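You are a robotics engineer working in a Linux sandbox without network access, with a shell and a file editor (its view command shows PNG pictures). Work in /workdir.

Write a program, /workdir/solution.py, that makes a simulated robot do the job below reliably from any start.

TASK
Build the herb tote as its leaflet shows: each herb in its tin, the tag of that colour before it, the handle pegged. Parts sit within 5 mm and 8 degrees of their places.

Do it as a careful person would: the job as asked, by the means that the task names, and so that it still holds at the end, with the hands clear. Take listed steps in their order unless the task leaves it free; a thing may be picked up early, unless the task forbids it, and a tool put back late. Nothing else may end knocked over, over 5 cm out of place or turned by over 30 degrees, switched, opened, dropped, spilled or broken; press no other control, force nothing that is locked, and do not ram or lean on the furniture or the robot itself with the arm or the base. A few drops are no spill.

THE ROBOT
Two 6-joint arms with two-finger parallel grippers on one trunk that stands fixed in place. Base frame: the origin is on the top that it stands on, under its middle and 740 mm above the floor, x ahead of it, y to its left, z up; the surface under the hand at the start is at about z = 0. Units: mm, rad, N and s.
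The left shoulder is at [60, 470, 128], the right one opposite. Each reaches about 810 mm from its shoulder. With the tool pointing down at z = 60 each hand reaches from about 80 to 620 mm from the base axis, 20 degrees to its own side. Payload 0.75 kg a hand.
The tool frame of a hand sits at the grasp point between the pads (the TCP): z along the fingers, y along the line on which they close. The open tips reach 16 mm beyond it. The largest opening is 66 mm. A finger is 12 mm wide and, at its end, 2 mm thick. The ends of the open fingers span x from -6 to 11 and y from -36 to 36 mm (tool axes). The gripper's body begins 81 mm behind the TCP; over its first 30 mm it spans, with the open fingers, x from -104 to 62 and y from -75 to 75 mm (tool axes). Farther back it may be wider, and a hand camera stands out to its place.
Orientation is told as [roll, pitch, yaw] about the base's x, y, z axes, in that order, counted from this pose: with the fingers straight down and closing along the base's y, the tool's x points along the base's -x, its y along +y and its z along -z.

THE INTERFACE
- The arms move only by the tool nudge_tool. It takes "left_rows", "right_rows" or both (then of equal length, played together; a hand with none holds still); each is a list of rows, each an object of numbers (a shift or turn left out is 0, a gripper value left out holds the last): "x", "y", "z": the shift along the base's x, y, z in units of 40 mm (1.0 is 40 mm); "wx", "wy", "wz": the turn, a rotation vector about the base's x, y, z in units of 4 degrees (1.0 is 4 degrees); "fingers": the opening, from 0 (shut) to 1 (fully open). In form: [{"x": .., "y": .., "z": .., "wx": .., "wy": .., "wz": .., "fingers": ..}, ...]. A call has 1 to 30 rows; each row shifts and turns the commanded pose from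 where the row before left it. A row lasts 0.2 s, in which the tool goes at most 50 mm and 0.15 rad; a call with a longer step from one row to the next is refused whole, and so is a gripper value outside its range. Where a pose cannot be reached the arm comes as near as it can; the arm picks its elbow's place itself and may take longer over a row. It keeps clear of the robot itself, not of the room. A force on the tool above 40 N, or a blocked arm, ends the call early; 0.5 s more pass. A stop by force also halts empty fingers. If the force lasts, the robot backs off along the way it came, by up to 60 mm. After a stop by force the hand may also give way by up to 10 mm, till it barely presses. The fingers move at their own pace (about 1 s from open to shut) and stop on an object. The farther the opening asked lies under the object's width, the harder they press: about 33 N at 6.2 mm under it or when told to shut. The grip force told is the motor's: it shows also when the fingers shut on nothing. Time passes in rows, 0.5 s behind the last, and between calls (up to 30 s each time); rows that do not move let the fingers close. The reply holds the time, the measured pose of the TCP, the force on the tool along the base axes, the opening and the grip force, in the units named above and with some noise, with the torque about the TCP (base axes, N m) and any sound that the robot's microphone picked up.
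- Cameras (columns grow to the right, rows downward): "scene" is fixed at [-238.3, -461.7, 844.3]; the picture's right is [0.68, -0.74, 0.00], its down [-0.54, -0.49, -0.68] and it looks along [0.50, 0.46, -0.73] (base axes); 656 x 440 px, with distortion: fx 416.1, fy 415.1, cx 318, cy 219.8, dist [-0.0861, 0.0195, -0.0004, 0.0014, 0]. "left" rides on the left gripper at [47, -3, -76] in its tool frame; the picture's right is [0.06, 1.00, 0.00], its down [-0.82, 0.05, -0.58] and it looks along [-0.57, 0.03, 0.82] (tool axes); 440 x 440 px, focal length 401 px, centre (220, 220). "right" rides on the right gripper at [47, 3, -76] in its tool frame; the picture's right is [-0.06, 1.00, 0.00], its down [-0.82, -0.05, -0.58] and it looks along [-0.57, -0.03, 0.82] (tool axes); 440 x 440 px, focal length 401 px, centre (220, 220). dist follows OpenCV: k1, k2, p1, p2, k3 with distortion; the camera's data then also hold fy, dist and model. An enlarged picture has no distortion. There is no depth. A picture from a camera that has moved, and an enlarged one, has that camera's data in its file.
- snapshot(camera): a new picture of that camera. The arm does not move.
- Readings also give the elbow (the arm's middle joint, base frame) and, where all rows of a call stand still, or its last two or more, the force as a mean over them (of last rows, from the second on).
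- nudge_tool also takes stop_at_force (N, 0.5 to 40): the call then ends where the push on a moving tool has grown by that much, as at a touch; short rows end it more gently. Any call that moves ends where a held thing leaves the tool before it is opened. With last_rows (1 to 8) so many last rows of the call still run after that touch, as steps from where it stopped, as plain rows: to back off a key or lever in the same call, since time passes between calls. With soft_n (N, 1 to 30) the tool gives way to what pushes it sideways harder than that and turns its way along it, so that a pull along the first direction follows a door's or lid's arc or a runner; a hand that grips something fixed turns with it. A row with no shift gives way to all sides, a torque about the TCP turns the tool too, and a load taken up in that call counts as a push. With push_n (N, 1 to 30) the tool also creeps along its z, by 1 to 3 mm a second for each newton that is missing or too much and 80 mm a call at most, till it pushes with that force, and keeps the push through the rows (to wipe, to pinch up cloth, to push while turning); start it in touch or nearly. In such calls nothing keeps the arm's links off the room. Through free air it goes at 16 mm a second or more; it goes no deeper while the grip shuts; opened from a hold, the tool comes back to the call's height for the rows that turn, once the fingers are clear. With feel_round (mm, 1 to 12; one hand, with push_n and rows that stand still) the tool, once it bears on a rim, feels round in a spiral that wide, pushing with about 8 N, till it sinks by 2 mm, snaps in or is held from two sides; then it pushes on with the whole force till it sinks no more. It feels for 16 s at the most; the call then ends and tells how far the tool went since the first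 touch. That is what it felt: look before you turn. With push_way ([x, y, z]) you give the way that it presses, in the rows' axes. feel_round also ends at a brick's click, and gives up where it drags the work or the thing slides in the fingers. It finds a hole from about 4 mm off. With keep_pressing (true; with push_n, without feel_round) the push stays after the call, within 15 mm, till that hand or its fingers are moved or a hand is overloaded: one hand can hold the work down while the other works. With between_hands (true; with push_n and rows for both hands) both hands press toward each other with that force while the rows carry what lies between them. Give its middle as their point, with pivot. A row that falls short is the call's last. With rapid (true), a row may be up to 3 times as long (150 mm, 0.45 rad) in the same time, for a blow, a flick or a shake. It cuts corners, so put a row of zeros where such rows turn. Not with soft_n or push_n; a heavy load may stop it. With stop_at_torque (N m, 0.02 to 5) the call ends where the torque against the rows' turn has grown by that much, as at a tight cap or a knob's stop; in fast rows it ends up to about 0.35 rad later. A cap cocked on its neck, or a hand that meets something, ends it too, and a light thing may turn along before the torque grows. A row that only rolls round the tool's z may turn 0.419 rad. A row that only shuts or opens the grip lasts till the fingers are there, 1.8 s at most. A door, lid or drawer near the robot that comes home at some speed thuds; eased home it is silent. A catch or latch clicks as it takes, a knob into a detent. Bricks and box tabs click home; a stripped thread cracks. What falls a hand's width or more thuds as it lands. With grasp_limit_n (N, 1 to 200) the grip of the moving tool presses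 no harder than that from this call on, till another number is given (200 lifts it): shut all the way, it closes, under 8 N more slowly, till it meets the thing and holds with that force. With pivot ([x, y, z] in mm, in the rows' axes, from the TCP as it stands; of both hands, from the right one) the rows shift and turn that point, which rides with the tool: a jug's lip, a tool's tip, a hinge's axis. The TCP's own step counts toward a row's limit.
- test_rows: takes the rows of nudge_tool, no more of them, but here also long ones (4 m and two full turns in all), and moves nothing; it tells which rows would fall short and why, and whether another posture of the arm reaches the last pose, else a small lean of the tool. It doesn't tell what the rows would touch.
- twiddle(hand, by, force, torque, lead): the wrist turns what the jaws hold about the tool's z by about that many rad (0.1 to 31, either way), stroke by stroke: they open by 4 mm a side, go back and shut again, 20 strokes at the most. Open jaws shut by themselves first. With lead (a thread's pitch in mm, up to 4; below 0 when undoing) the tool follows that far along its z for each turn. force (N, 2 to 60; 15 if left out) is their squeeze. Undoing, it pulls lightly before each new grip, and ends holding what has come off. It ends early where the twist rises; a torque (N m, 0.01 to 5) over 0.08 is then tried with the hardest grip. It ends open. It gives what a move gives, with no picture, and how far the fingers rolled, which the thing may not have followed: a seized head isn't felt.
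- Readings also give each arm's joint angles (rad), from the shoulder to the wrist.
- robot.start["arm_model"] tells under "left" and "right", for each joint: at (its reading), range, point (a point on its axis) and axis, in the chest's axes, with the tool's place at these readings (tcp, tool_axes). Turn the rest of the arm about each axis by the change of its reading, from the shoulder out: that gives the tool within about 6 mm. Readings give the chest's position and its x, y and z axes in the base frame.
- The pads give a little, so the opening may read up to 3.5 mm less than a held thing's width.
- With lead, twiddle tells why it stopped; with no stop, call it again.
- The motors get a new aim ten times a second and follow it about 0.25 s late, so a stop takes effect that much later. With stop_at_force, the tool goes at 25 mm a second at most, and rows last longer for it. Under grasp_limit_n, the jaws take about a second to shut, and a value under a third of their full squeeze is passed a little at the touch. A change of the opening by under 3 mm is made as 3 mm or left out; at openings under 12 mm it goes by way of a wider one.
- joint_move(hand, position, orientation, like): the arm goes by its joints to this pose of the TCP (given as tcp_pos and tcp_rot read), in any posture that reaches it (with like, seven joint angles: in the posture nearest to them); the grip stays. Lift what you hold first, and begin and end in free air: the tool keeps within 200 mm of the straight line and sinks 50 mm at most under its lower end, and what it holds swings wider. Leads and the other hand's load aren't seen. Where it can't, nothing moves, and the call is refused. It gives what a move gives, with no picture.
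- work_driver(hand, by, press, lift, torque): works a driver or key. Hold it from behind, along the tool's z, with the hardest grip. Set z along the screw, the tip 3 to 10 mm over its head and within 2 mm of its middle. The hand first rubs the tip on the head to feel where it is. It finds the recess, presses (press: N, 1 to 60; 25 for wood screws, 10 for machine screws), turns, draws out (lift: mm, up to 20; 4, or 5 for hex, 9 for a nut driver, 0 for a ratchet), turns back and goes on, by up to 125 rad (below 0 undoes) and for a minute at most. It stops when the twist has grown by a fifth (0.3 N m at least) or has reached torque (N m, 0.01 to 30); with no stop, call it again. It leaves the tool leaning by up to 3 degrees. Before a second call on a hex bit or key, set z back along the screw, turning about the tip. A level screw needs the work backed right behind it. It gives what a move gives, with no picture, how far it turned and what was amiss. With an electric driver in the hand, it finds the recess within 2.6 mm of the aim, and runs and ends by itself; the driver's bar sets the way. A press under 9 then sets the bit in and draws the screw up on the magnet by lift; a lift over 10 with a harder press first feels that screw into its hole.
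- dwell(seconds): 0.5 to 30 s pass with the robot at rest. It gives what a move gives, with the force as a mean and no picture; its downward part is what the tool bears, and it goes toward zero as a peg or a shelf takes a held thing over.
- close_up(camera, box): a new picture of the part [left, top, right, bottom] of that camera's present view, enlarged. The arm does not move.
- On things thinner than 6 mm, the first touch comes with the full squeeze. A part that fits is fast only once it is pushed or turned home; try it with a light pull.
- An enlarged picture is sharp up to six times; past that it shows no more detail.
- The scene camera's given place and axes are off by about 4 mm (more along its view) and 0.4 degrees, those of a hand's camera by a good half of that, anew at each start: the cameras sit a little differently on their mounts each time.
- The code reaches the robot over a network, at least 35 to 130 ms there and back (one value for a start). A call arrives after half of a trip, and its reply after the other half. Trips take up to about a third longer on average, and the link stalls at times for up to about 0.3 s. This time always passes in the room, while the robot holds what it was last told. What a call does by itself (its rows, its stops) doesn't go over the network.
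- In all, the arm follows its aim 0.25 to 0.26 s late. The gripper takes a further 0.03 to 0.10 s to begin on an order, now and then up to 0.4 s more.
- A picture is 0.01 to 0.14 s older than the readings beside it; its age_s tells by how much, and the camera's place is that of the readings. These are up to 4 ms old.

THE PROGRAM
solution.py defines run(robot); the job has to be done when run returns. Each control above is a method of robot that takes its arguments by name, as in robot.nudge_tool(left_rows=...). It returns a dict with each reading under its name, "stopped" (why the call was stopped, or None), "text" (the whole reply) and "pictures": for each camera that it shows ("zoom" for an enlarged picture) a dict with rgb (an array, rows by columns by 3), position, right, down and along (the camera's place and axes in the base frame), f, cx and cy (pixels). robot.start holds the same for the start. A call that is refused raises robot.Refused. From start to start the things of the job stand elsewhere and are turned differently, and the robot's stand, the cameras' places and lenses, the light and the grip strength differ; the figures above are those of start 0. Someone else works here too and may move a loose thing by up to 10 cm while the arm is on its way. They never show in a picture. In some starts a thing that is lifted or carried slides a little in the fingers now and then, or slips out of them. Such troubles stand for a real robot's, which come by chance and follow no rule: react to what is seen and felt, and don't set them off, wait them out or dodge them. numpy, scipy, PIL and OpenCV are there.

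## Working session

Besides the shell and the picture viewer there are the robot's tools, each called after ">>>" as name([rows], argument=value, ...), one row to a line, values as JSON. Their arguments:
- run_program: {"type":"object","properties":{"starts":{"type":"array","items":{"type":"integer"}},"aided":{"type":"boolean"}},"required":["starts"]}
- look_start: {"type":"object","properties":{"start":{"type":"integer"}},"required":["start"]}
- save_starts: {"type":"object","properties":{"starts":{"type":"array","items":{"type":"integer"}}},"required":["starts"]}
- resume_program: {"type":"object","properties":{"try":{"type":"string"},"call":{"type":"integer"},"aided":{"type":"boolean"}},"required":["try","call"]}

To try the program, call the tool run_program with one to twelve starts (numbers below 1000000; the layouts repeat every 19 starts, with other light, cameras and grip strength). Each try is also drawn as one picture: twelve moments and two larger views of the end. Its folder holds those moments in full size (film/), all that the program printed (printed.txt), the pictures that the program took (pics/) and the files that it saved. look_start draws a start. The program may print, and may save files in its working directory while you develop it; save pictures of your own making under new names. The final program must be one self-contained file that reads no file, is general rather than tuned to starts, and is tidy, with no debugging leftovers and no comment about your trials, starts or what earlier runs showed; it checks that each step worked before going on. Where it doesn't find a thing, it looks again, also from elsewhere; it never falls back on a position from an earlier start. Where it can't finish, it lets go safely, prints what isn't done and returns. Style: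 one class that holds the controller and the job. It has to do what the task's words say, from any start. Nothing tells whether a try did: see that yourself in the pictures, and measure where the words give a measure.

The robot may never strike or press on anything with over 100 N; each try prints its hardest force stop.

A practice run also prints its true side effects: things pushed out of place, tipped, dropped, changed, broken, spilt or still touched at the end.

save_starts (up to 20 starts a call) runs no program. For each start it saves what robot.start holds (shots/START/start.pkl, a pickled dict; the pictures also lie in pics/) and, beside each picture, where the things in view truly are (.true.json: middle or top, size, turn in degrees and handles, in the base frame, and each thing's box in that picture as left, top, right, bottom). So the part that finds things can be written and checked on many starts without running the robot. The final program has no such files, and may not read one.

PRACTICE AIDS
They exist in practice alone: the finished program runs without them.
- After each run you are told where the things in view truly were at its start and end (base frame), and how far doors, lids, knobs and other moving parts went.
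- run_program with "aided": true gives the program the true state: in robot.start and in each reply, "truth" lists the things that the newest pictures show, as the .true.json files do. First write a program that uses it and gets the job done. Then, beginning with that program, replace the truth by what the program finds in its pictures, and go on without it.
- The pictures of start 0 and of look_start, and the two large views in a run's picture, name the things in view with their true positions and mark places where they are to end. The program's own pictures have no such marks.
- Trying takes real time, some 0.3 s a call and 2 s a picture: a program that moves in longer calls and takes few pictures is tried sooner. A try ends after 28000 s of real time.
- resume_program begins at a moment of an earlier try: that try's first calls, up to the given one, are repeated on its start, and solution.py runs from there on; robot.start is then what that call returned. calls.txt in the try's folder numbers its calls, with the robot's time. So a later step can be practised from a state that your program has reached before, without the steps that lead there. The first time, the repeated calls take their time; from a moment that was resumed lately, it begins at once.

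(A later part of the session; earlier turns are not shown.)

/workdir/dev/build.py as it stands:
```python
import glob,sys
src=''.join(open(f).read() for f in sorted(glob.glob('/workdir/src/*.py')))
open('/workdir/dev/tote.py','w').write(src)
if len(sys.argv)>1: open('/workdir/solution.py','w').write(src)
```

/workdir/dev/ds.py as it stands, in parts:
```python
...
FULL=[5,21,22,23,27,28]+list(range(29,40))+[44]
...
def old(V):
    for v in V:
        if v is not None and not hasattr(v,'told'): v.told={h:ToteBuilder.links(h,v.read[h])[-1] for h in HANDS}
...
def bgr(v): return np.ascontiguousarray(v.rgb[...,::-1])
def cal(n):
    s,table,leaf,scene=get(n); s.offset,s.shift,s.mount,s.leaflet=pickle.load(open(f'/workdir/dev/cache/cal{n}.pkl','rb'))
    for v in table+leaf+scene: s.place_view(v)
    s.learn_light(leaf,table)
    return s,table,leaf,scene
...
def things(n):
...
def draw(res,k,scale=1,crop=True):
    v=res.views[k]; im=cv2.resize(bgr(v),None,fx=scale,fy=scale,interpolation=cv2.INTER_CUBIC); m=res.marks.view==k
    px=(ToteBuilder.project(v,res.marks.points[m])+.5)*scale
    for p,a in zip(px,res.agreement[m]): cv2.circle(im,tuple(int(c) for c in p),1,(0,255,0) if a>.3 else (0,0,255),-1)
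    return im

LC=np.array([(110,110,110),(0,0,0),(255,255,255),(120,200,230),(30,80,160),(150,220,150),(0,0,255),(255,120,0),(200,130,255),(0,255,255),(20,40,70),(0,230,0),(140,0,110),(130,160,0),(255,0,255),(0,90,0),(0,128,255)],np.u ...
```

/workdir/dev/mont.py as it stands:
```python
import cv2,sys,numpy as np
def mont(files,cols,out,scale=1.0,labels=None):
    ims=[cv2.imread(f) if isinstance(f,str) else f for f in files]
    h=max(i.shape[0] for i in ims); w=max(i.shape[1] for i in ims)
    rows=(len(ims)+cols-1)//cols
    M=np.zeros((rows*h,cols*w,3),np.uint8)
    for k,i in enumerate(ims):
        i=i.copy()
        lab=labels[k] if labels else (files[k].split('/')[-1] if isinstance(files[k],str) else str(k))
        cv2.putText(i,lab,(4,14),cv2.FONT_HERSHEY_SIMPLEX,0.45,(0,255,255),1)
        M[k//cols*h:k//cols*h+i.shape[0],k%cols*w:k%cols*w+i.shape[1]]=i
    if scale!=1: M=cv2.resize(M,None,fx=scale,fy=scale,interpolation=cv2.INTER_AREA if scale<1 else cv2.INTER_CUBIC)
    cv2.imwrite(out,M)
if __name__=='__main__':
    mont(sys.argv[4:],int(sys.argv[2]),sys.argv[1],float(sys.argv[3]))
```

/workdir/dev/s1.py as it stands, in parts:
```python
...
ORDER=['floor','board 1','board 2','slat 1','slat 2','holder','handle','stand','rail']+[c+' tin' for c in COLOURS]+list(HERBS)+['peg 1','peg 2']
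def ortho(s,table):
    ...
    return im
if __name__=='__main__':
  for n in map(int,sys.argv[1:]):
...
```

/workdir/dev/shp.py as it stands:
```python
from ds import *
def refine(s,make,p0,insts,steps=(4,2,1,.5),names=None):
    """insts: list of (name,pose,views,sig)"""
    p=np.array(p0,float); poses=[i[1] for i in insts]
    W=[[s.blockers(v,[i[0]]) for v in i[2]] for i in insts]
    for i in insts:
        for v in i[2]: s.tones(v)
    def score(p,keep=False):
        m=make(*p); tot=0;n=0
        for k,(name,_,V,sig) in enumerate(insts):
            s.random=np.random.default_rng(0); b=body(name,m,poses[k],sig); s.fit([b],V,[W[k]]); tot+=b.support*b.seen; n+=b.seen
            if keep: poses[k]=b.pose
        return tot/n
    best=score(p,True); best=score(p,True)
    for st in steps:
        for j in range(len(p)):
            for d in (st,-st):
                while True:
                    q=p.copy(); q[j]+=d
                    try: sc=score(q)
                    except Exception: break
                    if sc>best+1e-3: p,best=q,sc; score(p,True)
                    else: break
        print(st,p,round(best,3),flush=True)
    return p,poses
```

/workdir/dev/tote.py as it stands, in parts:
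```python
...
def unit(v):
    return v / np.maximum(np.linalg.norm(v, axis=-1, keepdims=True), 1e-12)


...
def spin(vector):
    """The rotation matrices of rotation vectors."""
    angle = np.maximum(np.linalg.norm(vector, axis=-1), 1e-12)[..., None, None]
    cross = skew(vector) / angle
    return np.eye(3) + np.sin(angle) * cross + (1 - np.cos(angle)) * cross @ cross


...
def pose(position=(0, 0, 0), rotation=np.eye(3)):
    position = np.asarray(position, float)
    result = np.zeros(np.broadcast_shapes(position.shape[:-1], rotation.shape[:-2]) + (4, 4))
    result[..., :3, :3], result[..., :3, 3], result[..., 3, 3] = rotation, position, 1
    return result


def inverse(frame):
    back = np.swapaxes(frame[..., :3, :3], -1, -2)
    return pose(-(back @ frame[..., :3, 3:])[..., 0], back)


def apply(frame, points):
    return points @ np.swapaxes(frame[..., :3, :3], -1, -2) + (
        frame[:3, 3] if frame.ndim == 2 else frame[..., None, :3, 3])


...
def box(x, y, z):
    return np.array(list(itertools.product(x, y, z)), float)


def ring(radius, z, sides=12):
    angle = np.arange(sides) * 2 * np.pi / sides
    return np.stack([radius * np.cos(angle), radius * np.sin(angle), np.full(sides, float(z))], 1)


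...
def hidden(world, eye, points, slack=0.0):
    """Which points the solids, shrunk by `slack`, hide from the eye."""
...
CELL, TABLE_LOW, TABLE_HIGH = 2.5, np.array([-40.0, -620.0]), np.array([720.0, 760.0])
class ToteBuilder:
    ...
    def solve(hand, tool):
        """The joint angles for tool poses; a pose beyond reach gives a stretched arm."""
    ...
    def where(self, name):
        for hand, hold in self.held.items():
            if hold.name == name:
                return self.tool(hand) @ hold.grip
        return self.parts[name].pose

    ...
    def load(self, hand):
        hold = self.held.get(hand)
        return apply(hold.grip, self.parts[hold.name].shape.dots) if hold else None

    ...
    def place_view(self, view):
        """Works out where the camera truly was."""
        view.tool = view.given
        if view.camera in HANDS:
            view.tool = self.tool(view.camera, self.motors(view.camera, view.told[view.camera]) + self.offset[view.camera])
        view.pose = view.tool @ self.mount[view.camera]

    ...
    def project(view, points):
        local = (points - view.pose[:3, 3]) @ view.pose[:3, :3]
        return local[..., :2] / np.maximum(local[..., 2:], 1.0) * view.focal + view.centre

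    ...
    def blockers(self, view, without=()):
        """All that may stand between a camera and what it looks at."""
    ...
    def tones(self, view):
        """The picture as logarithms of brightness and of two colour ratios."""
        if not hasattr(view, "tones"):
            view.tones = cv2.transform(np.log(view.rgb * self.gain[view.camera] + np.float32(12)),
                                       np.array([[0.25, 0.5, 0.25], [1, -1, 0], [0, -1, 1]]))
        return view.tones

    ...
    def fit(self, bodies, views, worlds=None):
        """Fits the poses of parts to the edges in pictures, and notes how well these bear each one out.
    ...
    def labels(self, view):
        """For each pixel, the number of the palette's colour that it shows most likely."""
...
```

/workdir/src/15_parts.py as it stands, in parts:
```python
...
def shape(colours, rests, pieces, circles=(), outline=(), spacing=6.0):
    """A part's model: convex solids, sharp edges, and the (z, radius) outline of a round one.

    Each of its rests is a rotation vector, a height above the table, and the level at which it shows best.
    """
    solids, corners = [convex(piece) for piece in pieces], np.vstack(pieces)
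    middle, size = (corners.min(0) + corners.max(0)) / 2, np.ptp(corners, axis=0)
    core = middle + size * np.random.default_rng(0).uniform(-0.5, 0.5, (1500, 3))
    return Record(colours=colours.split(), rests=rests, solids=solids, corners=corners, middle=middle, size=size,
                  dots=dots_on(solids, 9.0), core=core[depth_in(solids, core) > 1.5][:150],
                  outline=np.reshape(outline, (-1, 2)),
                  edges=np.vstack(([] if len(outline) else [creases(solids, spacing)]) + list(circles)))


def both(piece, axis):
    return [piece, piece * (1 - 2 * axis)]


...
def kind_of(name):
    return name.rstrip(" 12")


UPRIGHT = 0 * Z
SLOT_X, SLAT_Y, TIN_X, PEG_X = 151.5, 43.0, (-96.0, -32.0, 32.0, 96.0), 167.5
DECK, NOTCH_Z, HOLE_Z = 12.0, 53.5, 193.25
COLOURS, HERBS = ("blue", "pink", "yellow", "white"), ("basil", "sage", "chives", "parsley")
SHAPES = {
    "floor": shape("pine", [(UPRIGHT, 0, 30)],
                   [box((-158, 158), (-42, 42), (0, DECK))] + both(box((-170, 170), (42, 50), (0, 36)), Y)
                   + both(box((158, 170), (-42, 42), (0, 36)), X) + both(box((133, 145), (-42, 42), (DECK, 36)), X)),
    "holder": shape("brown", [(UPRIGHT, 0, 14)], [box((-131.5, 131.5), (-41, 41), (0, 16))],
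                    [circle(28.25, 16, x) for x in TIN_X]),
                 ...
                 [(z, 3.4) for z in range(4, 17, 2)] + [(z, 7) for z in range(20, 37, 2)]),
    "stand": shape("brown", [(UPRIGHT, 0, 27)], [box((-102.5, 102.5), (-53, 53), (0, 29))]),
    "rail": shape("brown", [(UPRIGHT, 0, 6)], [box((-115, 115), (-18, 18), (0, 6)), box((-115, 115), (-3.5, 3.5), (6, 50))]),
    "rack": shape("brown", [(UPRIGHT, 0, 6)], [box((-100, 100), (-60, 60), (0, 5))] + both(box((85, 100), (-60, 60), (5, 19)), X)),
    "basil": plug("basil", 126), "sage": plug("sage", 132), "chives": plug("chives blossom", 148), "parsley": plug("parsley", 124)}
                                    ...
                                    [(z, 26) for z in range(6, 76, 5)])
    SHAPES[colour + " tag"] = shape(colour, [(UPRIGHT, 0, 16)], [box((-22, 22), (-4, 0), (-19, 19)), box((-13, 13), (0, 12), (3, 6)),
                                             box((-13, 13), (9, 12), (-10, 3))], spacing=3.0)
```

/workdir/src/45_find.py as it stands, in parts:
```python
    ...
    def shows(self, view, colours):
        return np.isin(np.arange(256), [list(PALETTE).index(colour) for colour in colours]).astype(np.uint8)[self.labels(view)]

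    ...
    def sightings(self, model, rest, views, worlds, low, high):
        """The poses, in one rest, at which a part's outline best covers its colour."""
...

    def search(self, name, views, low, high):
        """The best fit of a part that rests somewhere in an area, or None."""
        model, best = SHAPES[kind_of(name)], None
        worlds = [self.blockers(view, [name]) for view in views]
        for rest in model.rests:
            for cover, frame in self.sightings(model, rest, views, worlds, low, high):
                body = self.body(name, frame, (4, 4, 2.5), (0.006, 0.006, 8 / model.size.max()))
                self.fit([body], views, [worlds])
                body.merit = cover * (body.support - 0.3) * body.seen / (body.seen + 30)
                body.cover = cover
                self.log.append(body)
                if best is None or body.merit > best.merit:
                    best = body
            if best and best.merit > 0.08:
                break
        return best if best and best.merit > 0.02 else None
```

View /workdir/view/a.png

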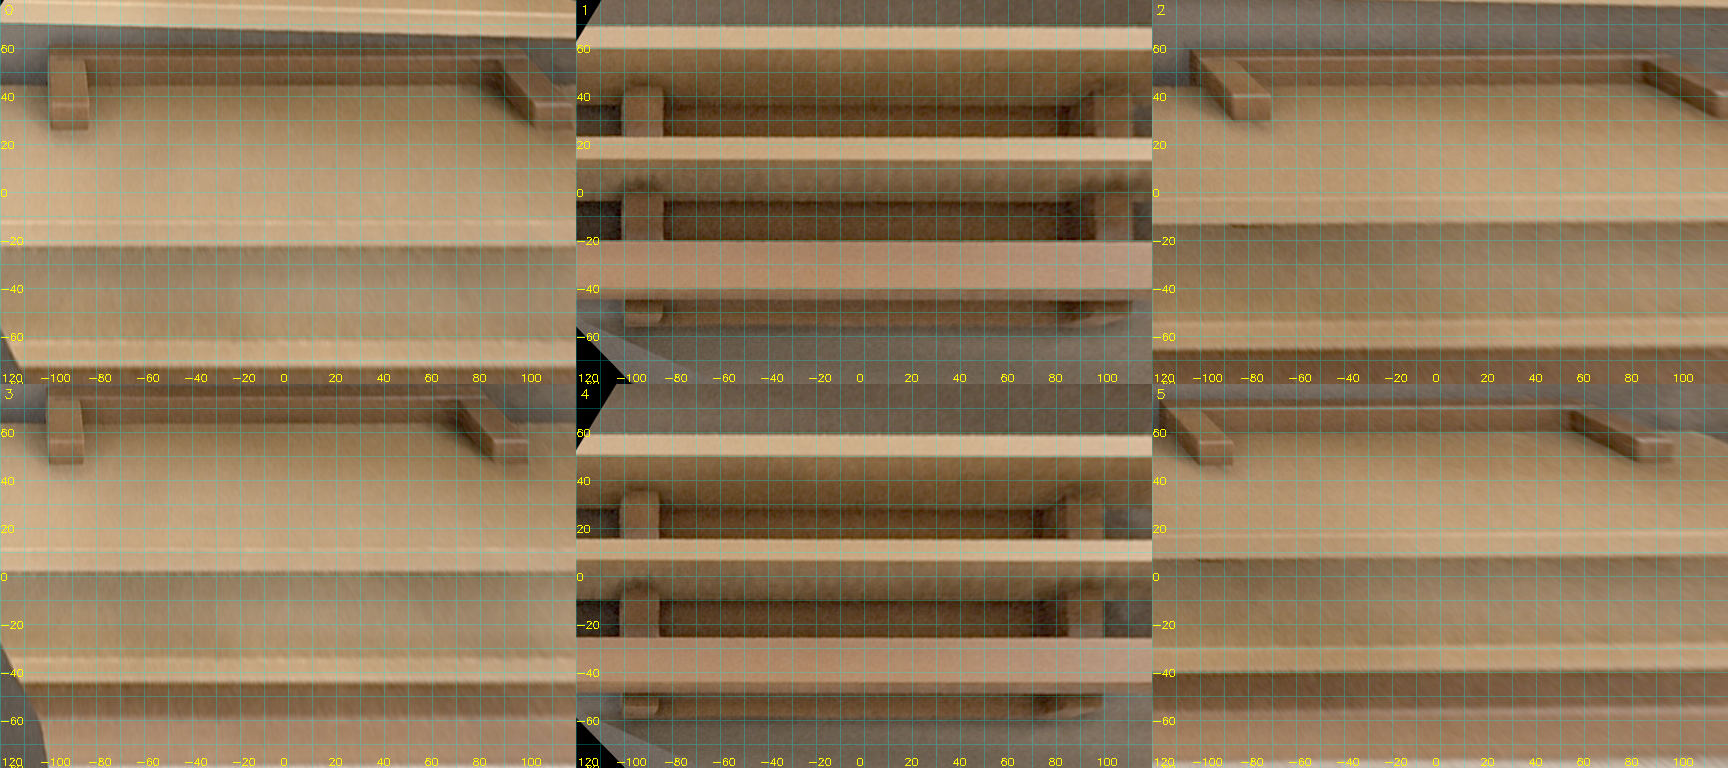

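```bash
cd /workdir; python3 - <<'E'
p='/workdir/src/15_parts.py'; s=open(p).read()
s=s.replace('[(UPRIGHT, 0, 27)], [box((-102.5, 102.5), (-53, 53), (0, 29))]','[(UPRIGHT, 0, 24)], [box((-100, 100), (-52, 52), (0, 26))]')
s=s.replace('[box((-115, 115), (-18, 18), (0, 6)), box((-115, 115), (-3.5, 3.5), (6, 50))]','[box((-125, 125), (-20, 20), (0, 7)), box((-125, 125), (-4, 4), (7, 33))]')
s=s.replace('[box((-100, 100), (-60, 60), (0, 5))] + both(box((85, 100), (-60, 60), (5, 19)), X)','[box((-100, 100), (-56, 56), (0, 5))] + both(box((85, 100), (-56, 56), (5, 19)), X)')
s=s.replace('shape(colour, [(UPRIGHT, 0, 16)], [box((-22','shape(colour, [(-2.3 * X, 0, 18)], [box((-22')
open(p,'w').write(s)
p='/workdir/src/45_find.py'; s=open(p).read()
i=s.index('    def search(')
s=s[:i]+'''    def outline_reach(self, model, middle, views, worlds):
        """How far a small part's colour reaches from its middle in each picture, in sixteen directions."""
        ways, rows = ring(1, 0, 16)[:, :2], []
        for view, world in zip(views, worlds):
            scale, centre = view.focal / max(apply(inverse(view.pose), middle)[2], 1), self.project(view, middle)
            if not ((centre > 0) & (centre < view.rgb.shape[1::-1])).all() or hidden(world, view.pose[:3, 3], middle[None]):
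                continue
            blobs = cv2.connectedComponents(cv2.morphologyEx(self.shows(view, model.colours), cv2.MORPH_OPEN,
                                                             np.ones((3, 3))))[1]
            spots = np.argwhere(blobs)[:, ::-1]
            away, blobs = np.linalg.norm(spots - centre, axis=1) / scale, blobs[spots[:, 1], spots[:, 0]]
            spots = spots[np.isin(blobs, blobs[away < 15]) & (away < 42)]
            if len(spots) > 150 * scale ** 2:
                rows.append((view, centre, scale, ((spots - centre) @ ways.T).max(0) / scale))
        return ways, rows

    def tumbled(self, model, middle, views, worlds):
        """The poses that best give a small part, which may lie any way, the outlines seen."""
        ways, rows = self.outline_reach(model, middle, views, worlds)
        if len(rows) < 2:
            return []
        corners = model.corners[ConvexHull(model.corners).vertices] - model.middle
        slopes = np.vstack([ways @ view.pose[:3, :2].T for view, *_ in rows])
        turns, shift = Rotation.random(2500, random_state=1).as_matrix(), np.zeros((2500, 3))
        for shake in (0.1, 0.05, 0):
            points = (middle + shift)[:, None] + corners @ turns.transpose(0, 2, 1)
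            miss = np.hstack([reach - ((self.project(view, points) - centre) @ ways.T).max(1) / scale
                              for view, centre, scale, reach in rows])
            for _ in range(3):
                weight = 1 / (1 + (np.minimum(miss, 0) / 3) ** 2)
                step = np.linalg.solve(np.einsum("nk,ka,kb->nab", weight, slopes, slopes, optimize=True) + 0.1 * np.eye(3),
                                       ((weight * miss) @ slopes)[..., None])[..., 0]
                shift, miss = shift + step, miss - step @ slopes.T
            order = np.argsort((np.log1p(miss ** 2) * np.where(miss > 0, 2, 1)).mean(1))[:300]
            alike = np.einsum("aij,bij->ab", turns[order], turns[order]) > 2.8
            order = order[~np.tril(alike, -1).any(1)][:12]
            leaders = pose(middle + shift[order], turns[order]) @ pose(-model.middle)
            turns = spin(shake * self.random.normal(size=(40 * len(order), 3))) @ np.repeat(turns[order], 40, 0)
            shift = np.repeat(shift[order], 40, 0)
        return leaders[:6]

    def lettering(self, frame, views, worlds):
        """How much darker a tag's face is where its name should be than just below that."""
        band, shades = box(np.linspace(-11, 11, 23), (-TAG_THICKNESS,), (2, 3, 4, 5)), [0]
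        for view, world in zip(views, worlds):
            eye, spots = view.pose[:3, 3], apply(frame, np.vstack([band, band * [1, 1, -1]]))
            pixels = self.project(view, spots).round().astype(int)
            if (unit(spots[0] - eye) @ frame[:3, 1] > 0.3 and ((pixels > 0) & (pixels < view.rgb.shape[1::-1])).all()
                    and not hidden(world, eye, spots).any()):
                upper, lower = self.tones(view)[pixels[:, 1], pixels[:, 0], 0].reshape(2, -1).mean(1)
                shades.append(lower - upper)
        return np.mean(shades)

    def search(self, name, views, low, high):
        """The best fit of a part that rests somewhere in an area, or None."""
        model, best, tag = SHAPES[kind_of(name)], None, name.endswith("tag")
        worlds = [self.blockers(view, [name]) for view in views]
        for rest in model.rests:
            for cover, seen_at in self.sightings(model, rest, views, worlds, low, high):
                for frame in self.tumbled(model, apply(seen_at, model.middle), views, worlds) if tag else [seen_at]:
                    doubt = (1.5, 0.08) if tag else ((4, 4, 2.5), (0.006, 0.006, 8 / model.size.max()))
                    body = self.body(name, frame, *doubt)
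                    self.fit([body], views, [worlds])
                    lettering = self.lettering(body.pose, views, worlds) if tag else 0
                    body.merit = cover * (body.support - 0.3 + 0.5 * lettering) * body.seen / (body.seen + 30)
                    body.cover, body.let = cover, lettering
                    self.log.append(body)
                    if best is None or body.merit > best.merit:
                        best = body
                if best and best.merit > 0.14 and (tag or len(model.outline)):
                    break
            if best and best.merit > 0.08:
                break
        return best if best and best.merit > 0.02 else None
'''
open(p,'w').write(s)
p='/workdir/src/15_parts.py'; s=open(p).read()
s=s.replace("UPRIGHT = 0 * Z\n","UPRIGHT, TAG_THICKNESS = 0 * Z, 4.0\n")
open(p,'w').write(s)
E
python3 dev/build.py; cd dev; cat > t.py <<'E'
from shp import *
from s1 import ORDER
s,table,leaf,scene=cal(21); V=table+scene; s.log=[]
for name in ORDER+['rack']:
    b=s.search(name,V,TABLE_LOW,TABLE_HIGH)
    if b: s.parts[name]=Record(shape=b.model,pose=b.pose)
    else: print('no',name)
C=pickle.load(open('../runs/017_start21/close.pkl','rb'))
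for k in C:
    C[k]=[v for v in C[k] if v is not None]; old(C[k])
    for v in C[k]: s.place_view(v)
tilt=lambda P:np.degrees(np.arccos(P[2,2]))
I=[];ims=[]
for c in COLOURS:
    s.log=[];t=time.time(); b=s.search(c+' tag',V,TABLE_LOW,TABLE_HIGH)
    print(c,round(time.time()-t,1),b and (b.pose[:3,3],round(tilt(b.pose))),' '.join(f"{'*' if x is b else ''}{x.cover:.2f}/{x.support:.2f}/{x.let:.2f}/{tilt(x.pose):.0f}" for x in s.log[:12]))
    if C[c]:
        s.log=[];t=time.time(); b=s.search(c+' tag',C[c],b.pose[:2,3]-60,b.pose[:2,3]+60)
        print('  ',round(time.time()-t,1),b and (b.pose[:3,3],round(tilt(b.pose))),' '.join(f"{'*' if x is b else ''}{x.cover:.2f}/{x.support:.2f}/{x.let:.2f}/{tilt(x.pose):.0f}" for x in s.log[:12]))
        I.append((c+' tag',b.pose,C[c],[1,1,1,.03,.03,.03]))
pickle.dump((s.parts,I),open('/tmp/I.pkl','wb'))
E
OMP_NUM_THREADS=1 python3 t.py
```

```text
blue 1.4 (array([237.39, 389.58,  13.62]), 132) *0.79/0.73/0.19/132 0.79/0.73/-0.20/51 0.79/0.48/0.00/48 0.79/0.49/0.00/127 0.79/0.47/-0.03/90 0.79/0.47/0.02/92
   0.5 (array([237.  , 389.04,  13.34]), 132) *0.53/0.63/0.22/132 0.53/0.63/-0.22/48 0.53/0.47/-0.01/90 0.53/0.47/0.01/90 0.53/0.48/0.00/132 0.53/0.46/0.00/48
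pink 1.3 (array([589.23, 459.76,  15.68]), 131) *0.58/0.70/0.21/131 0.58/0.69/-0.21/49 0.58/0.58/-0.01/91 0.58/0.59/-0.02/90 0.58/0.51/0.01/114 0.58/0.49/-0.03/61
yellow 1.3 (array([234.98, 205.34,  13.28]), 132) *0.73/0.78/0.24/132 0.73/0.80/-0.23/48 0.73/0.58/0.00/134 0.73/0.58/0.00/48 0.73/0.59/-0.00/89 0.73/0.57/-0.03/90
   0.8 (array([234.48, 205.09,  13.92]), 133) *0.57/0.68/0.30/133 0.57/0.69/-0.28/48 0.57/0.51/0.00/90 0.57/0.53/0.03/90 0.57/0.43/0.00/53 0.57/0.52/0.00/132
white 1.5 (array([292.91, 458.32,  13.78]), 89) 0.87/0.55/0.00/85 *0.87/0.80/0.19/89 0.87/0.78/-0.19/91 0.87/0.57/0.00/90 0.87/0.53/0.02/90 0.87/0.53/-0.02/90
   0.5 (array([293.04, 457.93,  13.32]), 89) 0.74/0.57/-0.31/90 *0.74/0.61/0.32/89 0.74/0.43/0.00/90 0.74/0.44/0.00/91 0.74/0.40/0.05/90 0.74/0.26/0.00/84
```

```bash
cd /workdir/dev; cat > t.py <<'E'
from shp import *
s,table,leaf,scene=cal(21); s.parts,I=pickle.load(open('/tmp/I.pkl','rb'))
mk=lambda a,b,t,w,z0,z1,y0,y1,zb:shape('blue',[],[box((-a,a),(-t,0),(-b,b)),box((-w,w),(0,y1),(z0,z1)),box((-w,w),(y0,y1),(zb,z0))],spacing=2)
p,P=refine(s,mk,[22,19,3,13,3,6,9,12,-10],I,(1,.5,.25))
m=mk(*p); ims=[]
for (name,_,V,sig),Q in zip(I,P):
    b=body(name,m,Q,sig); r=s.fit([b],V); ims+=[draw(r,k) for k in range(len(V))]
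mont([ims[k] for k in (1,4,6,8,9,11)],3,'/workdir/view/a.png',1.2)
E
OMP_NUM_THREADS=1 python3 t.py
```

```text
1 [ 22.  19.   3.  12.   1.   6.  10.  11. -11.] 0.692
0.5 [ 22.   19.    3.5  12.    1.    6.   10.   10.5 -10.5] 0.708
0.25 [ 22.    19.     3.25  12.     1.     6.    10.    10.5  -10.5 ] 0.709
```

View /workdir/view/a.png

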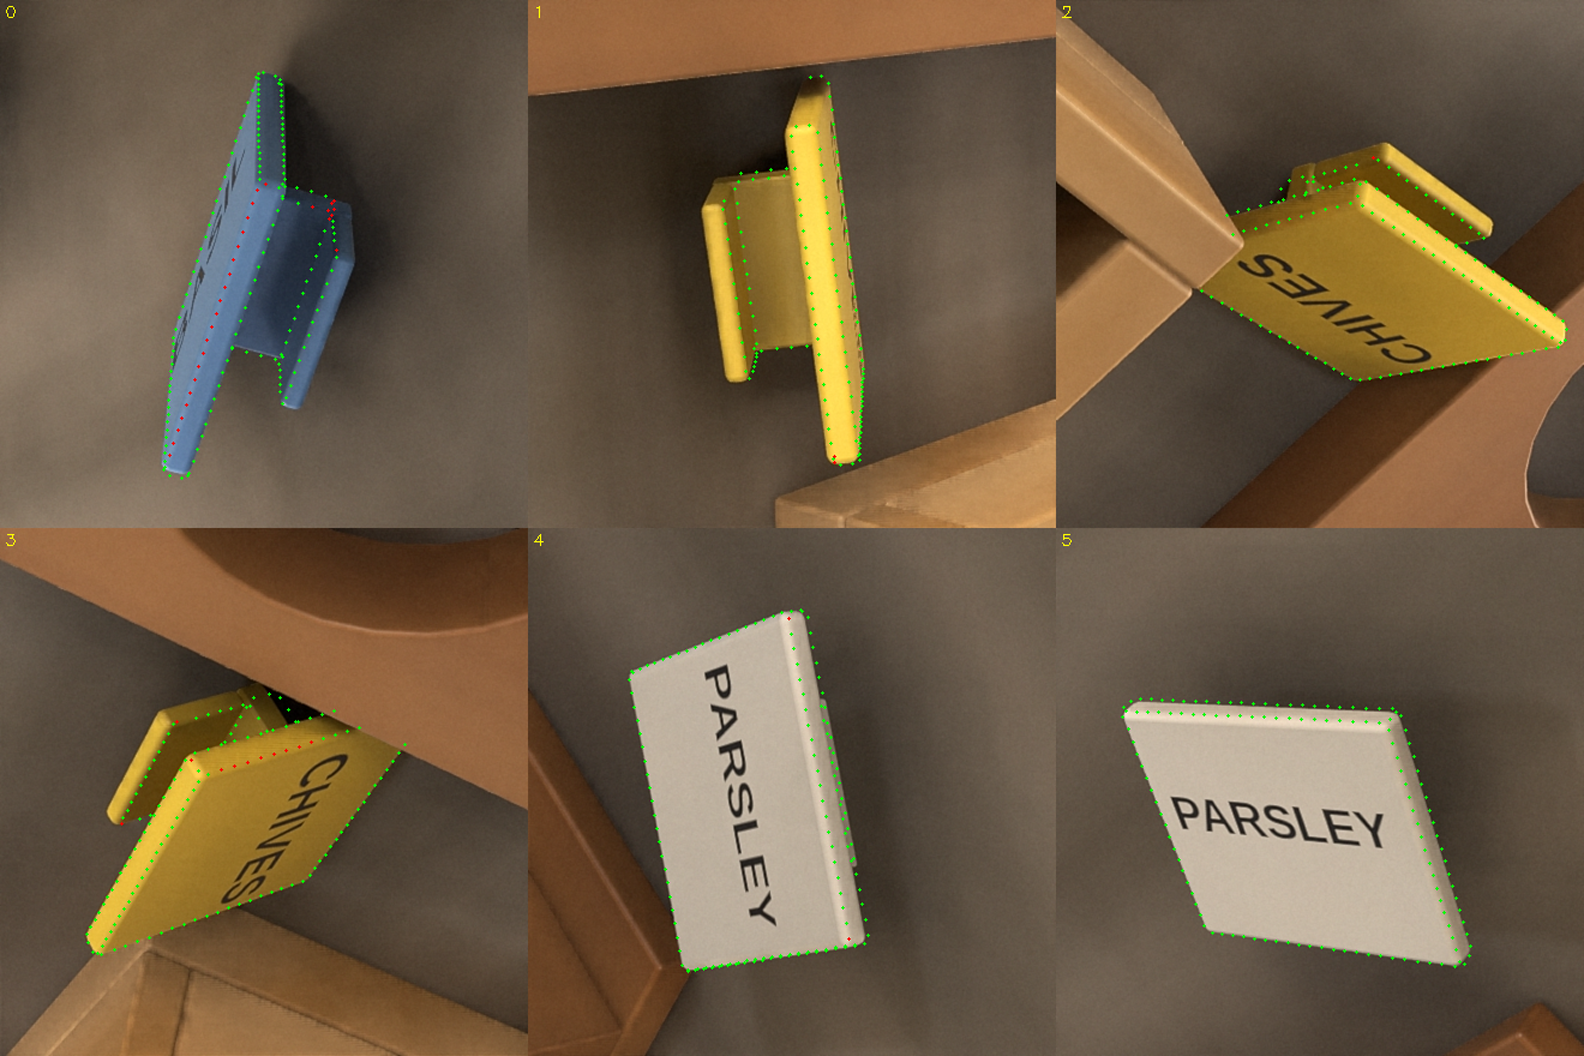

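```bash
cd /workdir/dev; sed -i 's/p,P=refine(s,mk,\[22,19,3,13,3,6,9,12,-10\],I,(1,.5,.25))/p,P=refine(s,mk,[22,19,3.2,12,1.5,4.6,10,12.8,-10.5],I,(.5,.25))/; s/mont(\[ims\[k\] for k in (1,4,6,8,9,11)\],3,/mont([ims[k] for k in (1,4,6,8)],4,/; s/png.,1.2)/png'"'"',1)/' t.py; OMP_NUM_THREADS=1 python3 t.py; python3 - <<'E'
import json,glob
seen=set()
for f in glob.glob('/workdir/shots/*/pics/*.true.json'):
    for t in json.load(open(f))['things']:
        if 'tag' in t['name']:
            k=(tuple(t.get('size')),round(t['tilt']),t['centre'][2])
            if k not in seen: seen.add(k)
print(sorted(seen))
E
```

```text
0.5 [ 22.   19.    3.2  12.    1.5   4.6  10.5  12.8 -11. ] 0.711
0.25 [ 22.    19.     2.95  12.     1.5    4.85  10.5   13.05 -11.  ] 0.716
[((44.0, 16.0, 38.0), 21, 21.0), ((44.0, 16.0, 38.0), 29, 15.0), ((44.0, 16.0, 38.0), 77, 11.0), ((44.0, 16.0, 38.0), 82, 10.0), ((44.0, 16.0, 38.0), 89, 10.0), ((44.0, 16.0, 38.0), 90, 8.0), ((44.0, 16.0, 38.0), 132, 9.0)]
```

```bash
cd /workdir; python3 - <<'E'
p='/workdir/src/15_parts.py'; s=open(p).read()
i=s.index('    SHAPES[colour + " tag"]')
s=s[:i]+'''    SHAPES[colour + " tag"] = shape(colour, [(-2.3 * X, 0, 18)],
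                                    [box((-22, 22), (-TAG_THICKNESS, 0), (-19, 19)), box((-12, 12), (0, 13), (1.8, 4.8)),
                                     box((-12, 12), (10.5, 13), (-11, 1.8))], spacing=3.0)
'''
s=s.replace("0 * Z, 4.0","0 * Z, 3.0")
open(p,'w').write(s)
p='/workdir/dev/s1.py'; s=open(p).read()
s=s[:s.index("if __name__")]+'''ORDER=ORDER[:9]+['rack']+ORDER[9:]+[c+' tag' for c in COLOURS]
if __name__=='__main__':
  for n in FULL[int(sys.argv[1])::2] if int(sys.argv[1])<2 else map(int,sys.argv[1:]):
    s,table,leaf,scene=cal(n); V=table+scene; T=things(n); t=time.time(); line=''; rows=[]
    for name in ORDER:
        s.log=[]; b=s.search(name,V,TABLE_LOW,TABLE_HIGH)
        if b: s.parts[name]=Record(shape=b.model,pose=b.pose)
        c=apply(b.pose,b.model.middle) if b else np.zeros(3)
        e=min([np.linalg.norm(c-t_['centre']) for t_ in T if t_['kind']==kind_of(name)]+[-1 if not any(t_['kind']==kind_of(name) for t_ in T) else 999])
        rival=max([x.merit for x in s.log if b is None or np.linalg.norm(x.pose[:3,3]-b.pose[:3,3])>15]+[0])
        rows.append((name,b.merit if b else 0,b.support if b else 0,rival))
        if not b or e>(12 if 'tag' in name else 9) or b.merit<.09: line+=f"\\n   {name} {c.round()} e{e:.0f} "+' '.join(f"{'*' if x is b else ''}{x.cover:.2f}/{x.support:.2f}" for x in sorted(s.log,key=lambda x:-x.merit)[:3])
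    print(n,f'{time.time()-t:.0f}s',[round(np.degrees(np.arccos(s.parts[c+" tag"].pose[2,2]))) for c in COLOURS if c+' tag' in s.parts],line,flush=True)
    cv2.imwrite(f'/tmp/o{n}.png',ortho(s,table)); pickle.dump({k:p.pose for k,p in s.parts.items()},open(f'/workdir/dev/cache/parts{n}.pkl','wb')); pickle.dump(rows,open(f'/tmp/rows{n}.pkl','wb'))
'''
open(p,'w').write(s)
E
python3 dev/build.py; cd dev; export OMP_NUM_THREADS=1; python3 s1.py 0 > /tmp/a.txt & python3 s1.py 1 > /tmp/b.txt; wait; cat /tmp/a.txt /tmp/b.txt
```

```text
Traceback (most recent call last):
  File "/workdir/dev/s1.py", line 19, in <module>
    s.log=[]; b=s.search(name,V,TABLE_LOW,TABLE_HIGH)
                ~~~~~~~~^^^^^^^^^^^^^^^^^^^^^^^^^^^^^
  File "/workdir/dev/tote.py", line 1084, in search
    for cover, seen_at in self.sightings(model, rest, views, worlds, low, high):
                          ~~~~~~~~~~~~~~^^^^^^^^^^^^^^^^^^^^^^^^^^^^^^^^^^^^^^^
  File "/workdir/dev/tote.py", line 1014, in sightings
    if (gaps(worlds[0], apply(frame, model.core)[:, None], 0) < -2).mean() < 0.12:
        ~~~~^^^^^^^^^^^^^^^^^^^^^^^^^^^^^^^^^^^^^^^^^^^^^^^^^
  File "/workdir/dev/tote.py", line 156, in gaps
    for k in np.flatnonzero(((world.low < high.max(1)) & (world.high > low.min(1))).all(1)):
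                                          ~~~~~~~~^^^
ValueError: zero-size array to reduction operation maximum which has no identity
Traceback (most recent call last):
  File "/workdir/dev/s1.py", line 19, in <module>
    s.log=[]; b=s.search(name,V,TABLE_LOW,TABLE_HIGH)
                ~~~~~~~~^^^^^^^^^^^^^^^^^^^^^^^^^^^^^
  File "/workdir/dev/tote.py", line 1084, in search
    for cover, seen_at in self.sightings(model, rest, views, worlds, low, high):
                          ~~~~~~~~~~~~~~^^^^^^^^^^^^^^^^^^^^^^^^^^^^^^^^^^^^^^^
  File "/workdir/dev/tote.py", line 1014, in sightings
    if (gaps(worlds[0], apply(frame, model.core)[:, None], 0) < -2).mean() < 0.12:
        ~~~~^^^^^^^^^^^^^^^^^^^^^^^^^^^^^^^^^^^^^^^^^^^^^^^^^
  File "/workdir/dev/tote.py", line 156, in gaps
    for k in np.flatnonzero(((world.low < high.max(1)) & (world.high > low.min(1))).all(1)):
                                          ~~~~~~~~^^^
ValueError: zero-size array to reduction operation maximum which has no identity
```

```bash
cd /workdir; sed -i 's/core\[depth_in(solids, core) > 1.5\]/core[depth_in(solids, core) > 0]/' src/15_parts.py; python3 dev/build.py; cd dev; export OMP_NUM_THREADS=1; python3 s1.py 0 > /tmp/a.txt 2>&1 & python3 s1.py 1 > /tmp/b.txt 2>&1; wait; cat /tmp/a.txt /tmp/b.txt | tail -70
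```

```text
5 31s [90, 83, 129, 131] 
   stand [428. 391.  11.] e-1 *0.52/0.40 0.34/0.42 0.32/0.21
   rail [480.  75.  15.] e-1 *0.39/0.46 0.41/0.35 0.37/0.15
   rack [0. 0. 0.] e-1 0.25/0.32 0.29/0.31 0.41/0.14
22 32s [131, 89, 131, 53] 
27 31s [132, 133, 128, 30] 
   basil [ 304. -511.   64.] e10 *0.51/0.70
   sage [ 563. -312.   65.] e10 *0.53/0.75
   chives [ 410. -397.   74.] e9 *0.45/0.81
29 38s [132, 128, 133] 
   rack [449. -10.   7.] e-1 *0.38/0.53 0.30/0.28 0.25/0.15
   parsley [ 286. -365.   62.] e-1 *0.34/0.55 0.14/0.52 0.18/0.46
   blue tag [0. 0. 0.] e-1 0.17/0.41 0.17/0.38 0.10/0.43
31 34s [129, 130, 90, 130] 
33 33s [89, 150, 130, 131] 
35 39s [130, 129, 151] 
   stand [0. 0. 0.] e-1 0.36/0.17 0.38/0.17 0.38/0.15
   white tag [0. 0. 0.] e-1 0.60/0.20 0.60/0.20 0.60/0.20
37 36s [131, 89, 34] 
   board 2 [466. 409. 111.] e64 *0.46/0.61 0.24/0.27 0.33/0.27
   yellow tag [0. 0. 0.] e375 0.15/0.45 0.15/0.44 0.08/0.54
39 37s [94, 125, 89, 123] 
   parsley [399. 210.  18.] e-1 *0.20/0.48 0.23/0.43 0.22/0.42
21 31s [129, 130, 131, 92] 
   stand [459. -18.  15.] e-1 *0.33/0.41 0.53/0.34 0.36/0.26
   rack [476. 339.  12.] e-1 *0.42/0.37 0.45/0.29 0.23/0.17
23 45s [131, 130, 84] 
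   board 2 [454. 424. 114.] e3 *0.35/0.56 0.28/0.59 0.20/0.22
   pink tag [0. 0. 0.] e478 0.16/0.40 0.21/0.37 0.10/0.44
   white tag [631. 344.  -6.] e-1 *0.47/0.40 0.47/0.43 0.47/0.43
28 39s [132, 131, 90] 
   floor [264. 154.  17.] e24 *0.72/0.58 0.36/0.36 0.25/0.24
   stand [471. 198.  13.] e-1 *0.49/0.43 0.51/0.32 0.39/0.15
   rack [474. 567.  10.] e-1 *0.51/0.42 0.39/0.14 0.40/0.13
   white tag [0. 0. 0.] e-1 0.53/0.15 0.63/0.23 0.54/0.19
30 31s [132, 131, 90, 130] 
   peg 1 [481. 533.  22.] e54 *0.82/0.73
32 30s [131, 131, 131, 131] 
34 30s [23, 132, 84, 56] 
36 31s [131, 131, 64, 130] 
   rack [449.  -9.   5.] e-1 *0.29/0.60 0.27/0.26 0.29/0.15
38 42s [96, 132, 90, 90] 
   rack [411.   5.   7.] e-1 *0.33/0.57 0.23/0.14 0.23/0.09
   white tin [0. 0. 0.] e-1 0.56/0.28 0.72/0.24 0.57/0.20
   blue tag [271. 348.  14.] e4 *0.32/0.55 0.32/0.55 0.32/0.50
   yellow tag [ 596. -261.   31.] e-1 *0.15/0.69 0.15/0.51 0.27/0.39
44 36s [132, 87, 6, 130] 
   stand [504. 304.  13.] e-1 *0.50/0.43 0.36/0.30 0.50/0.21
   yellow tag [371. 282.  32.] e-1 *0.12/0.67 0.12/0.56 0.12/0.54
```

```bash
cd /workdir/dev; python3 mont.py ../view/a.png 2 1 /tmp/o37.png /tmp/o39.png /tmp/o23.png /tmp/o28.png /tmp/o38.png /tmp/o44.png
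```

```text
(no output)
```

View /workdir/view/a.png

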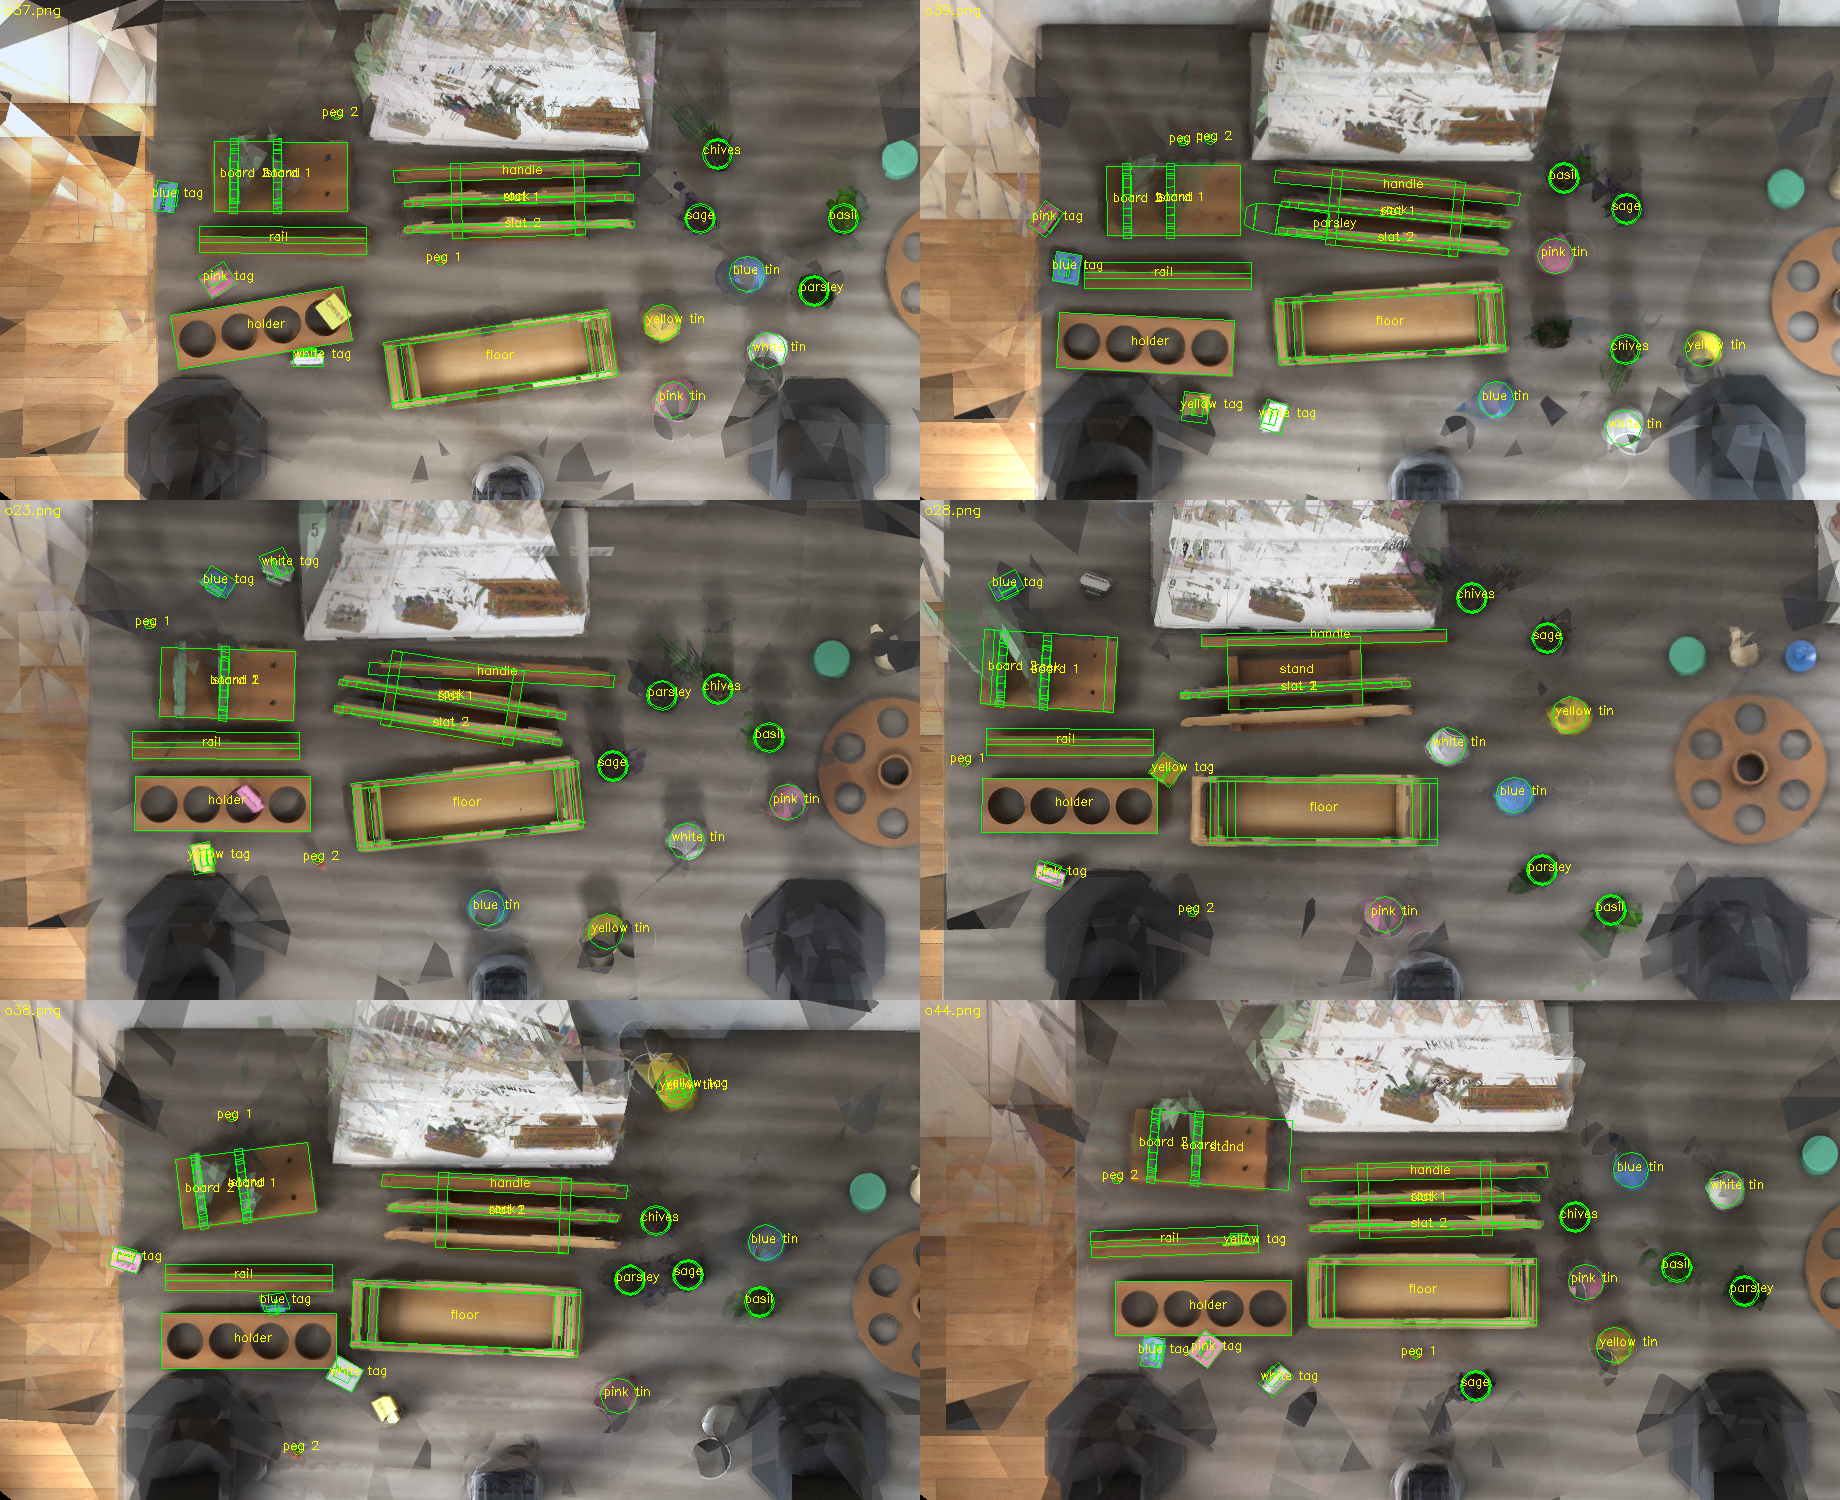

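```bash
cd /workdir/dev; cat >> ds.py <<'E'
def crops(s,V,P,r_mm=55,size=120,n=8):
    P=np.array(P,float); out=[]
    for v in V:
        p=s.project(v,P)
        if (p>15).all() and (p<np.array(v.rgb.shape[1::-1])-15).all() and not hidden(s.blockers(v),v.pose[:3,3],P[None])[0]:
            r=int(r_mm*v.focal/np.linalg.norm(v.pose[:3,3]-P)); f=lambda im:cv2.resize(cv2.getRectSubPix(im,(2*r,2*r),p.round().astype(float)),(size,size))
            t=cv2.getRectSubPix(s.tones(v)[...,0],(5,5),p).mean()-s.light@np.r_[P[:2],1]; c=[cv2.getRectSubPix(s.tones(v)[...,j].copy(),(5,5),p).mean() for j in (1,2)]
            im=np.hstack([f(bgr(v)),f(LC[s.labels(v)])]); cv2.putText(im,f'{t:.2f} {c[0]:.2f} {c[1]:.2f}',(30,size-5),0,.45,(0,255,0)); out.append(im)
    return (out+[np.zeros((size,2*size,3),np.uint8)]*n)[:n]
E
cat > t.py <<'E'
from ds import *
ims=[]
for n,P in ((28,(608,497,18)),(23,(630,345,18)),(38,(92,-312,30)),(39,(232,-190,60)),(38,(115,182,16)),(37,(262,262,25)),(35,(225,470,20))):
    s,table,leaf,scene=cal(n); ims+=crops(s,table+scene,P,n=7)
mont(ims,7,'/workdir/view/a.png')
E
OMP_NUM_THREADS=1 python3 t.py
```

```text
(no output)
```

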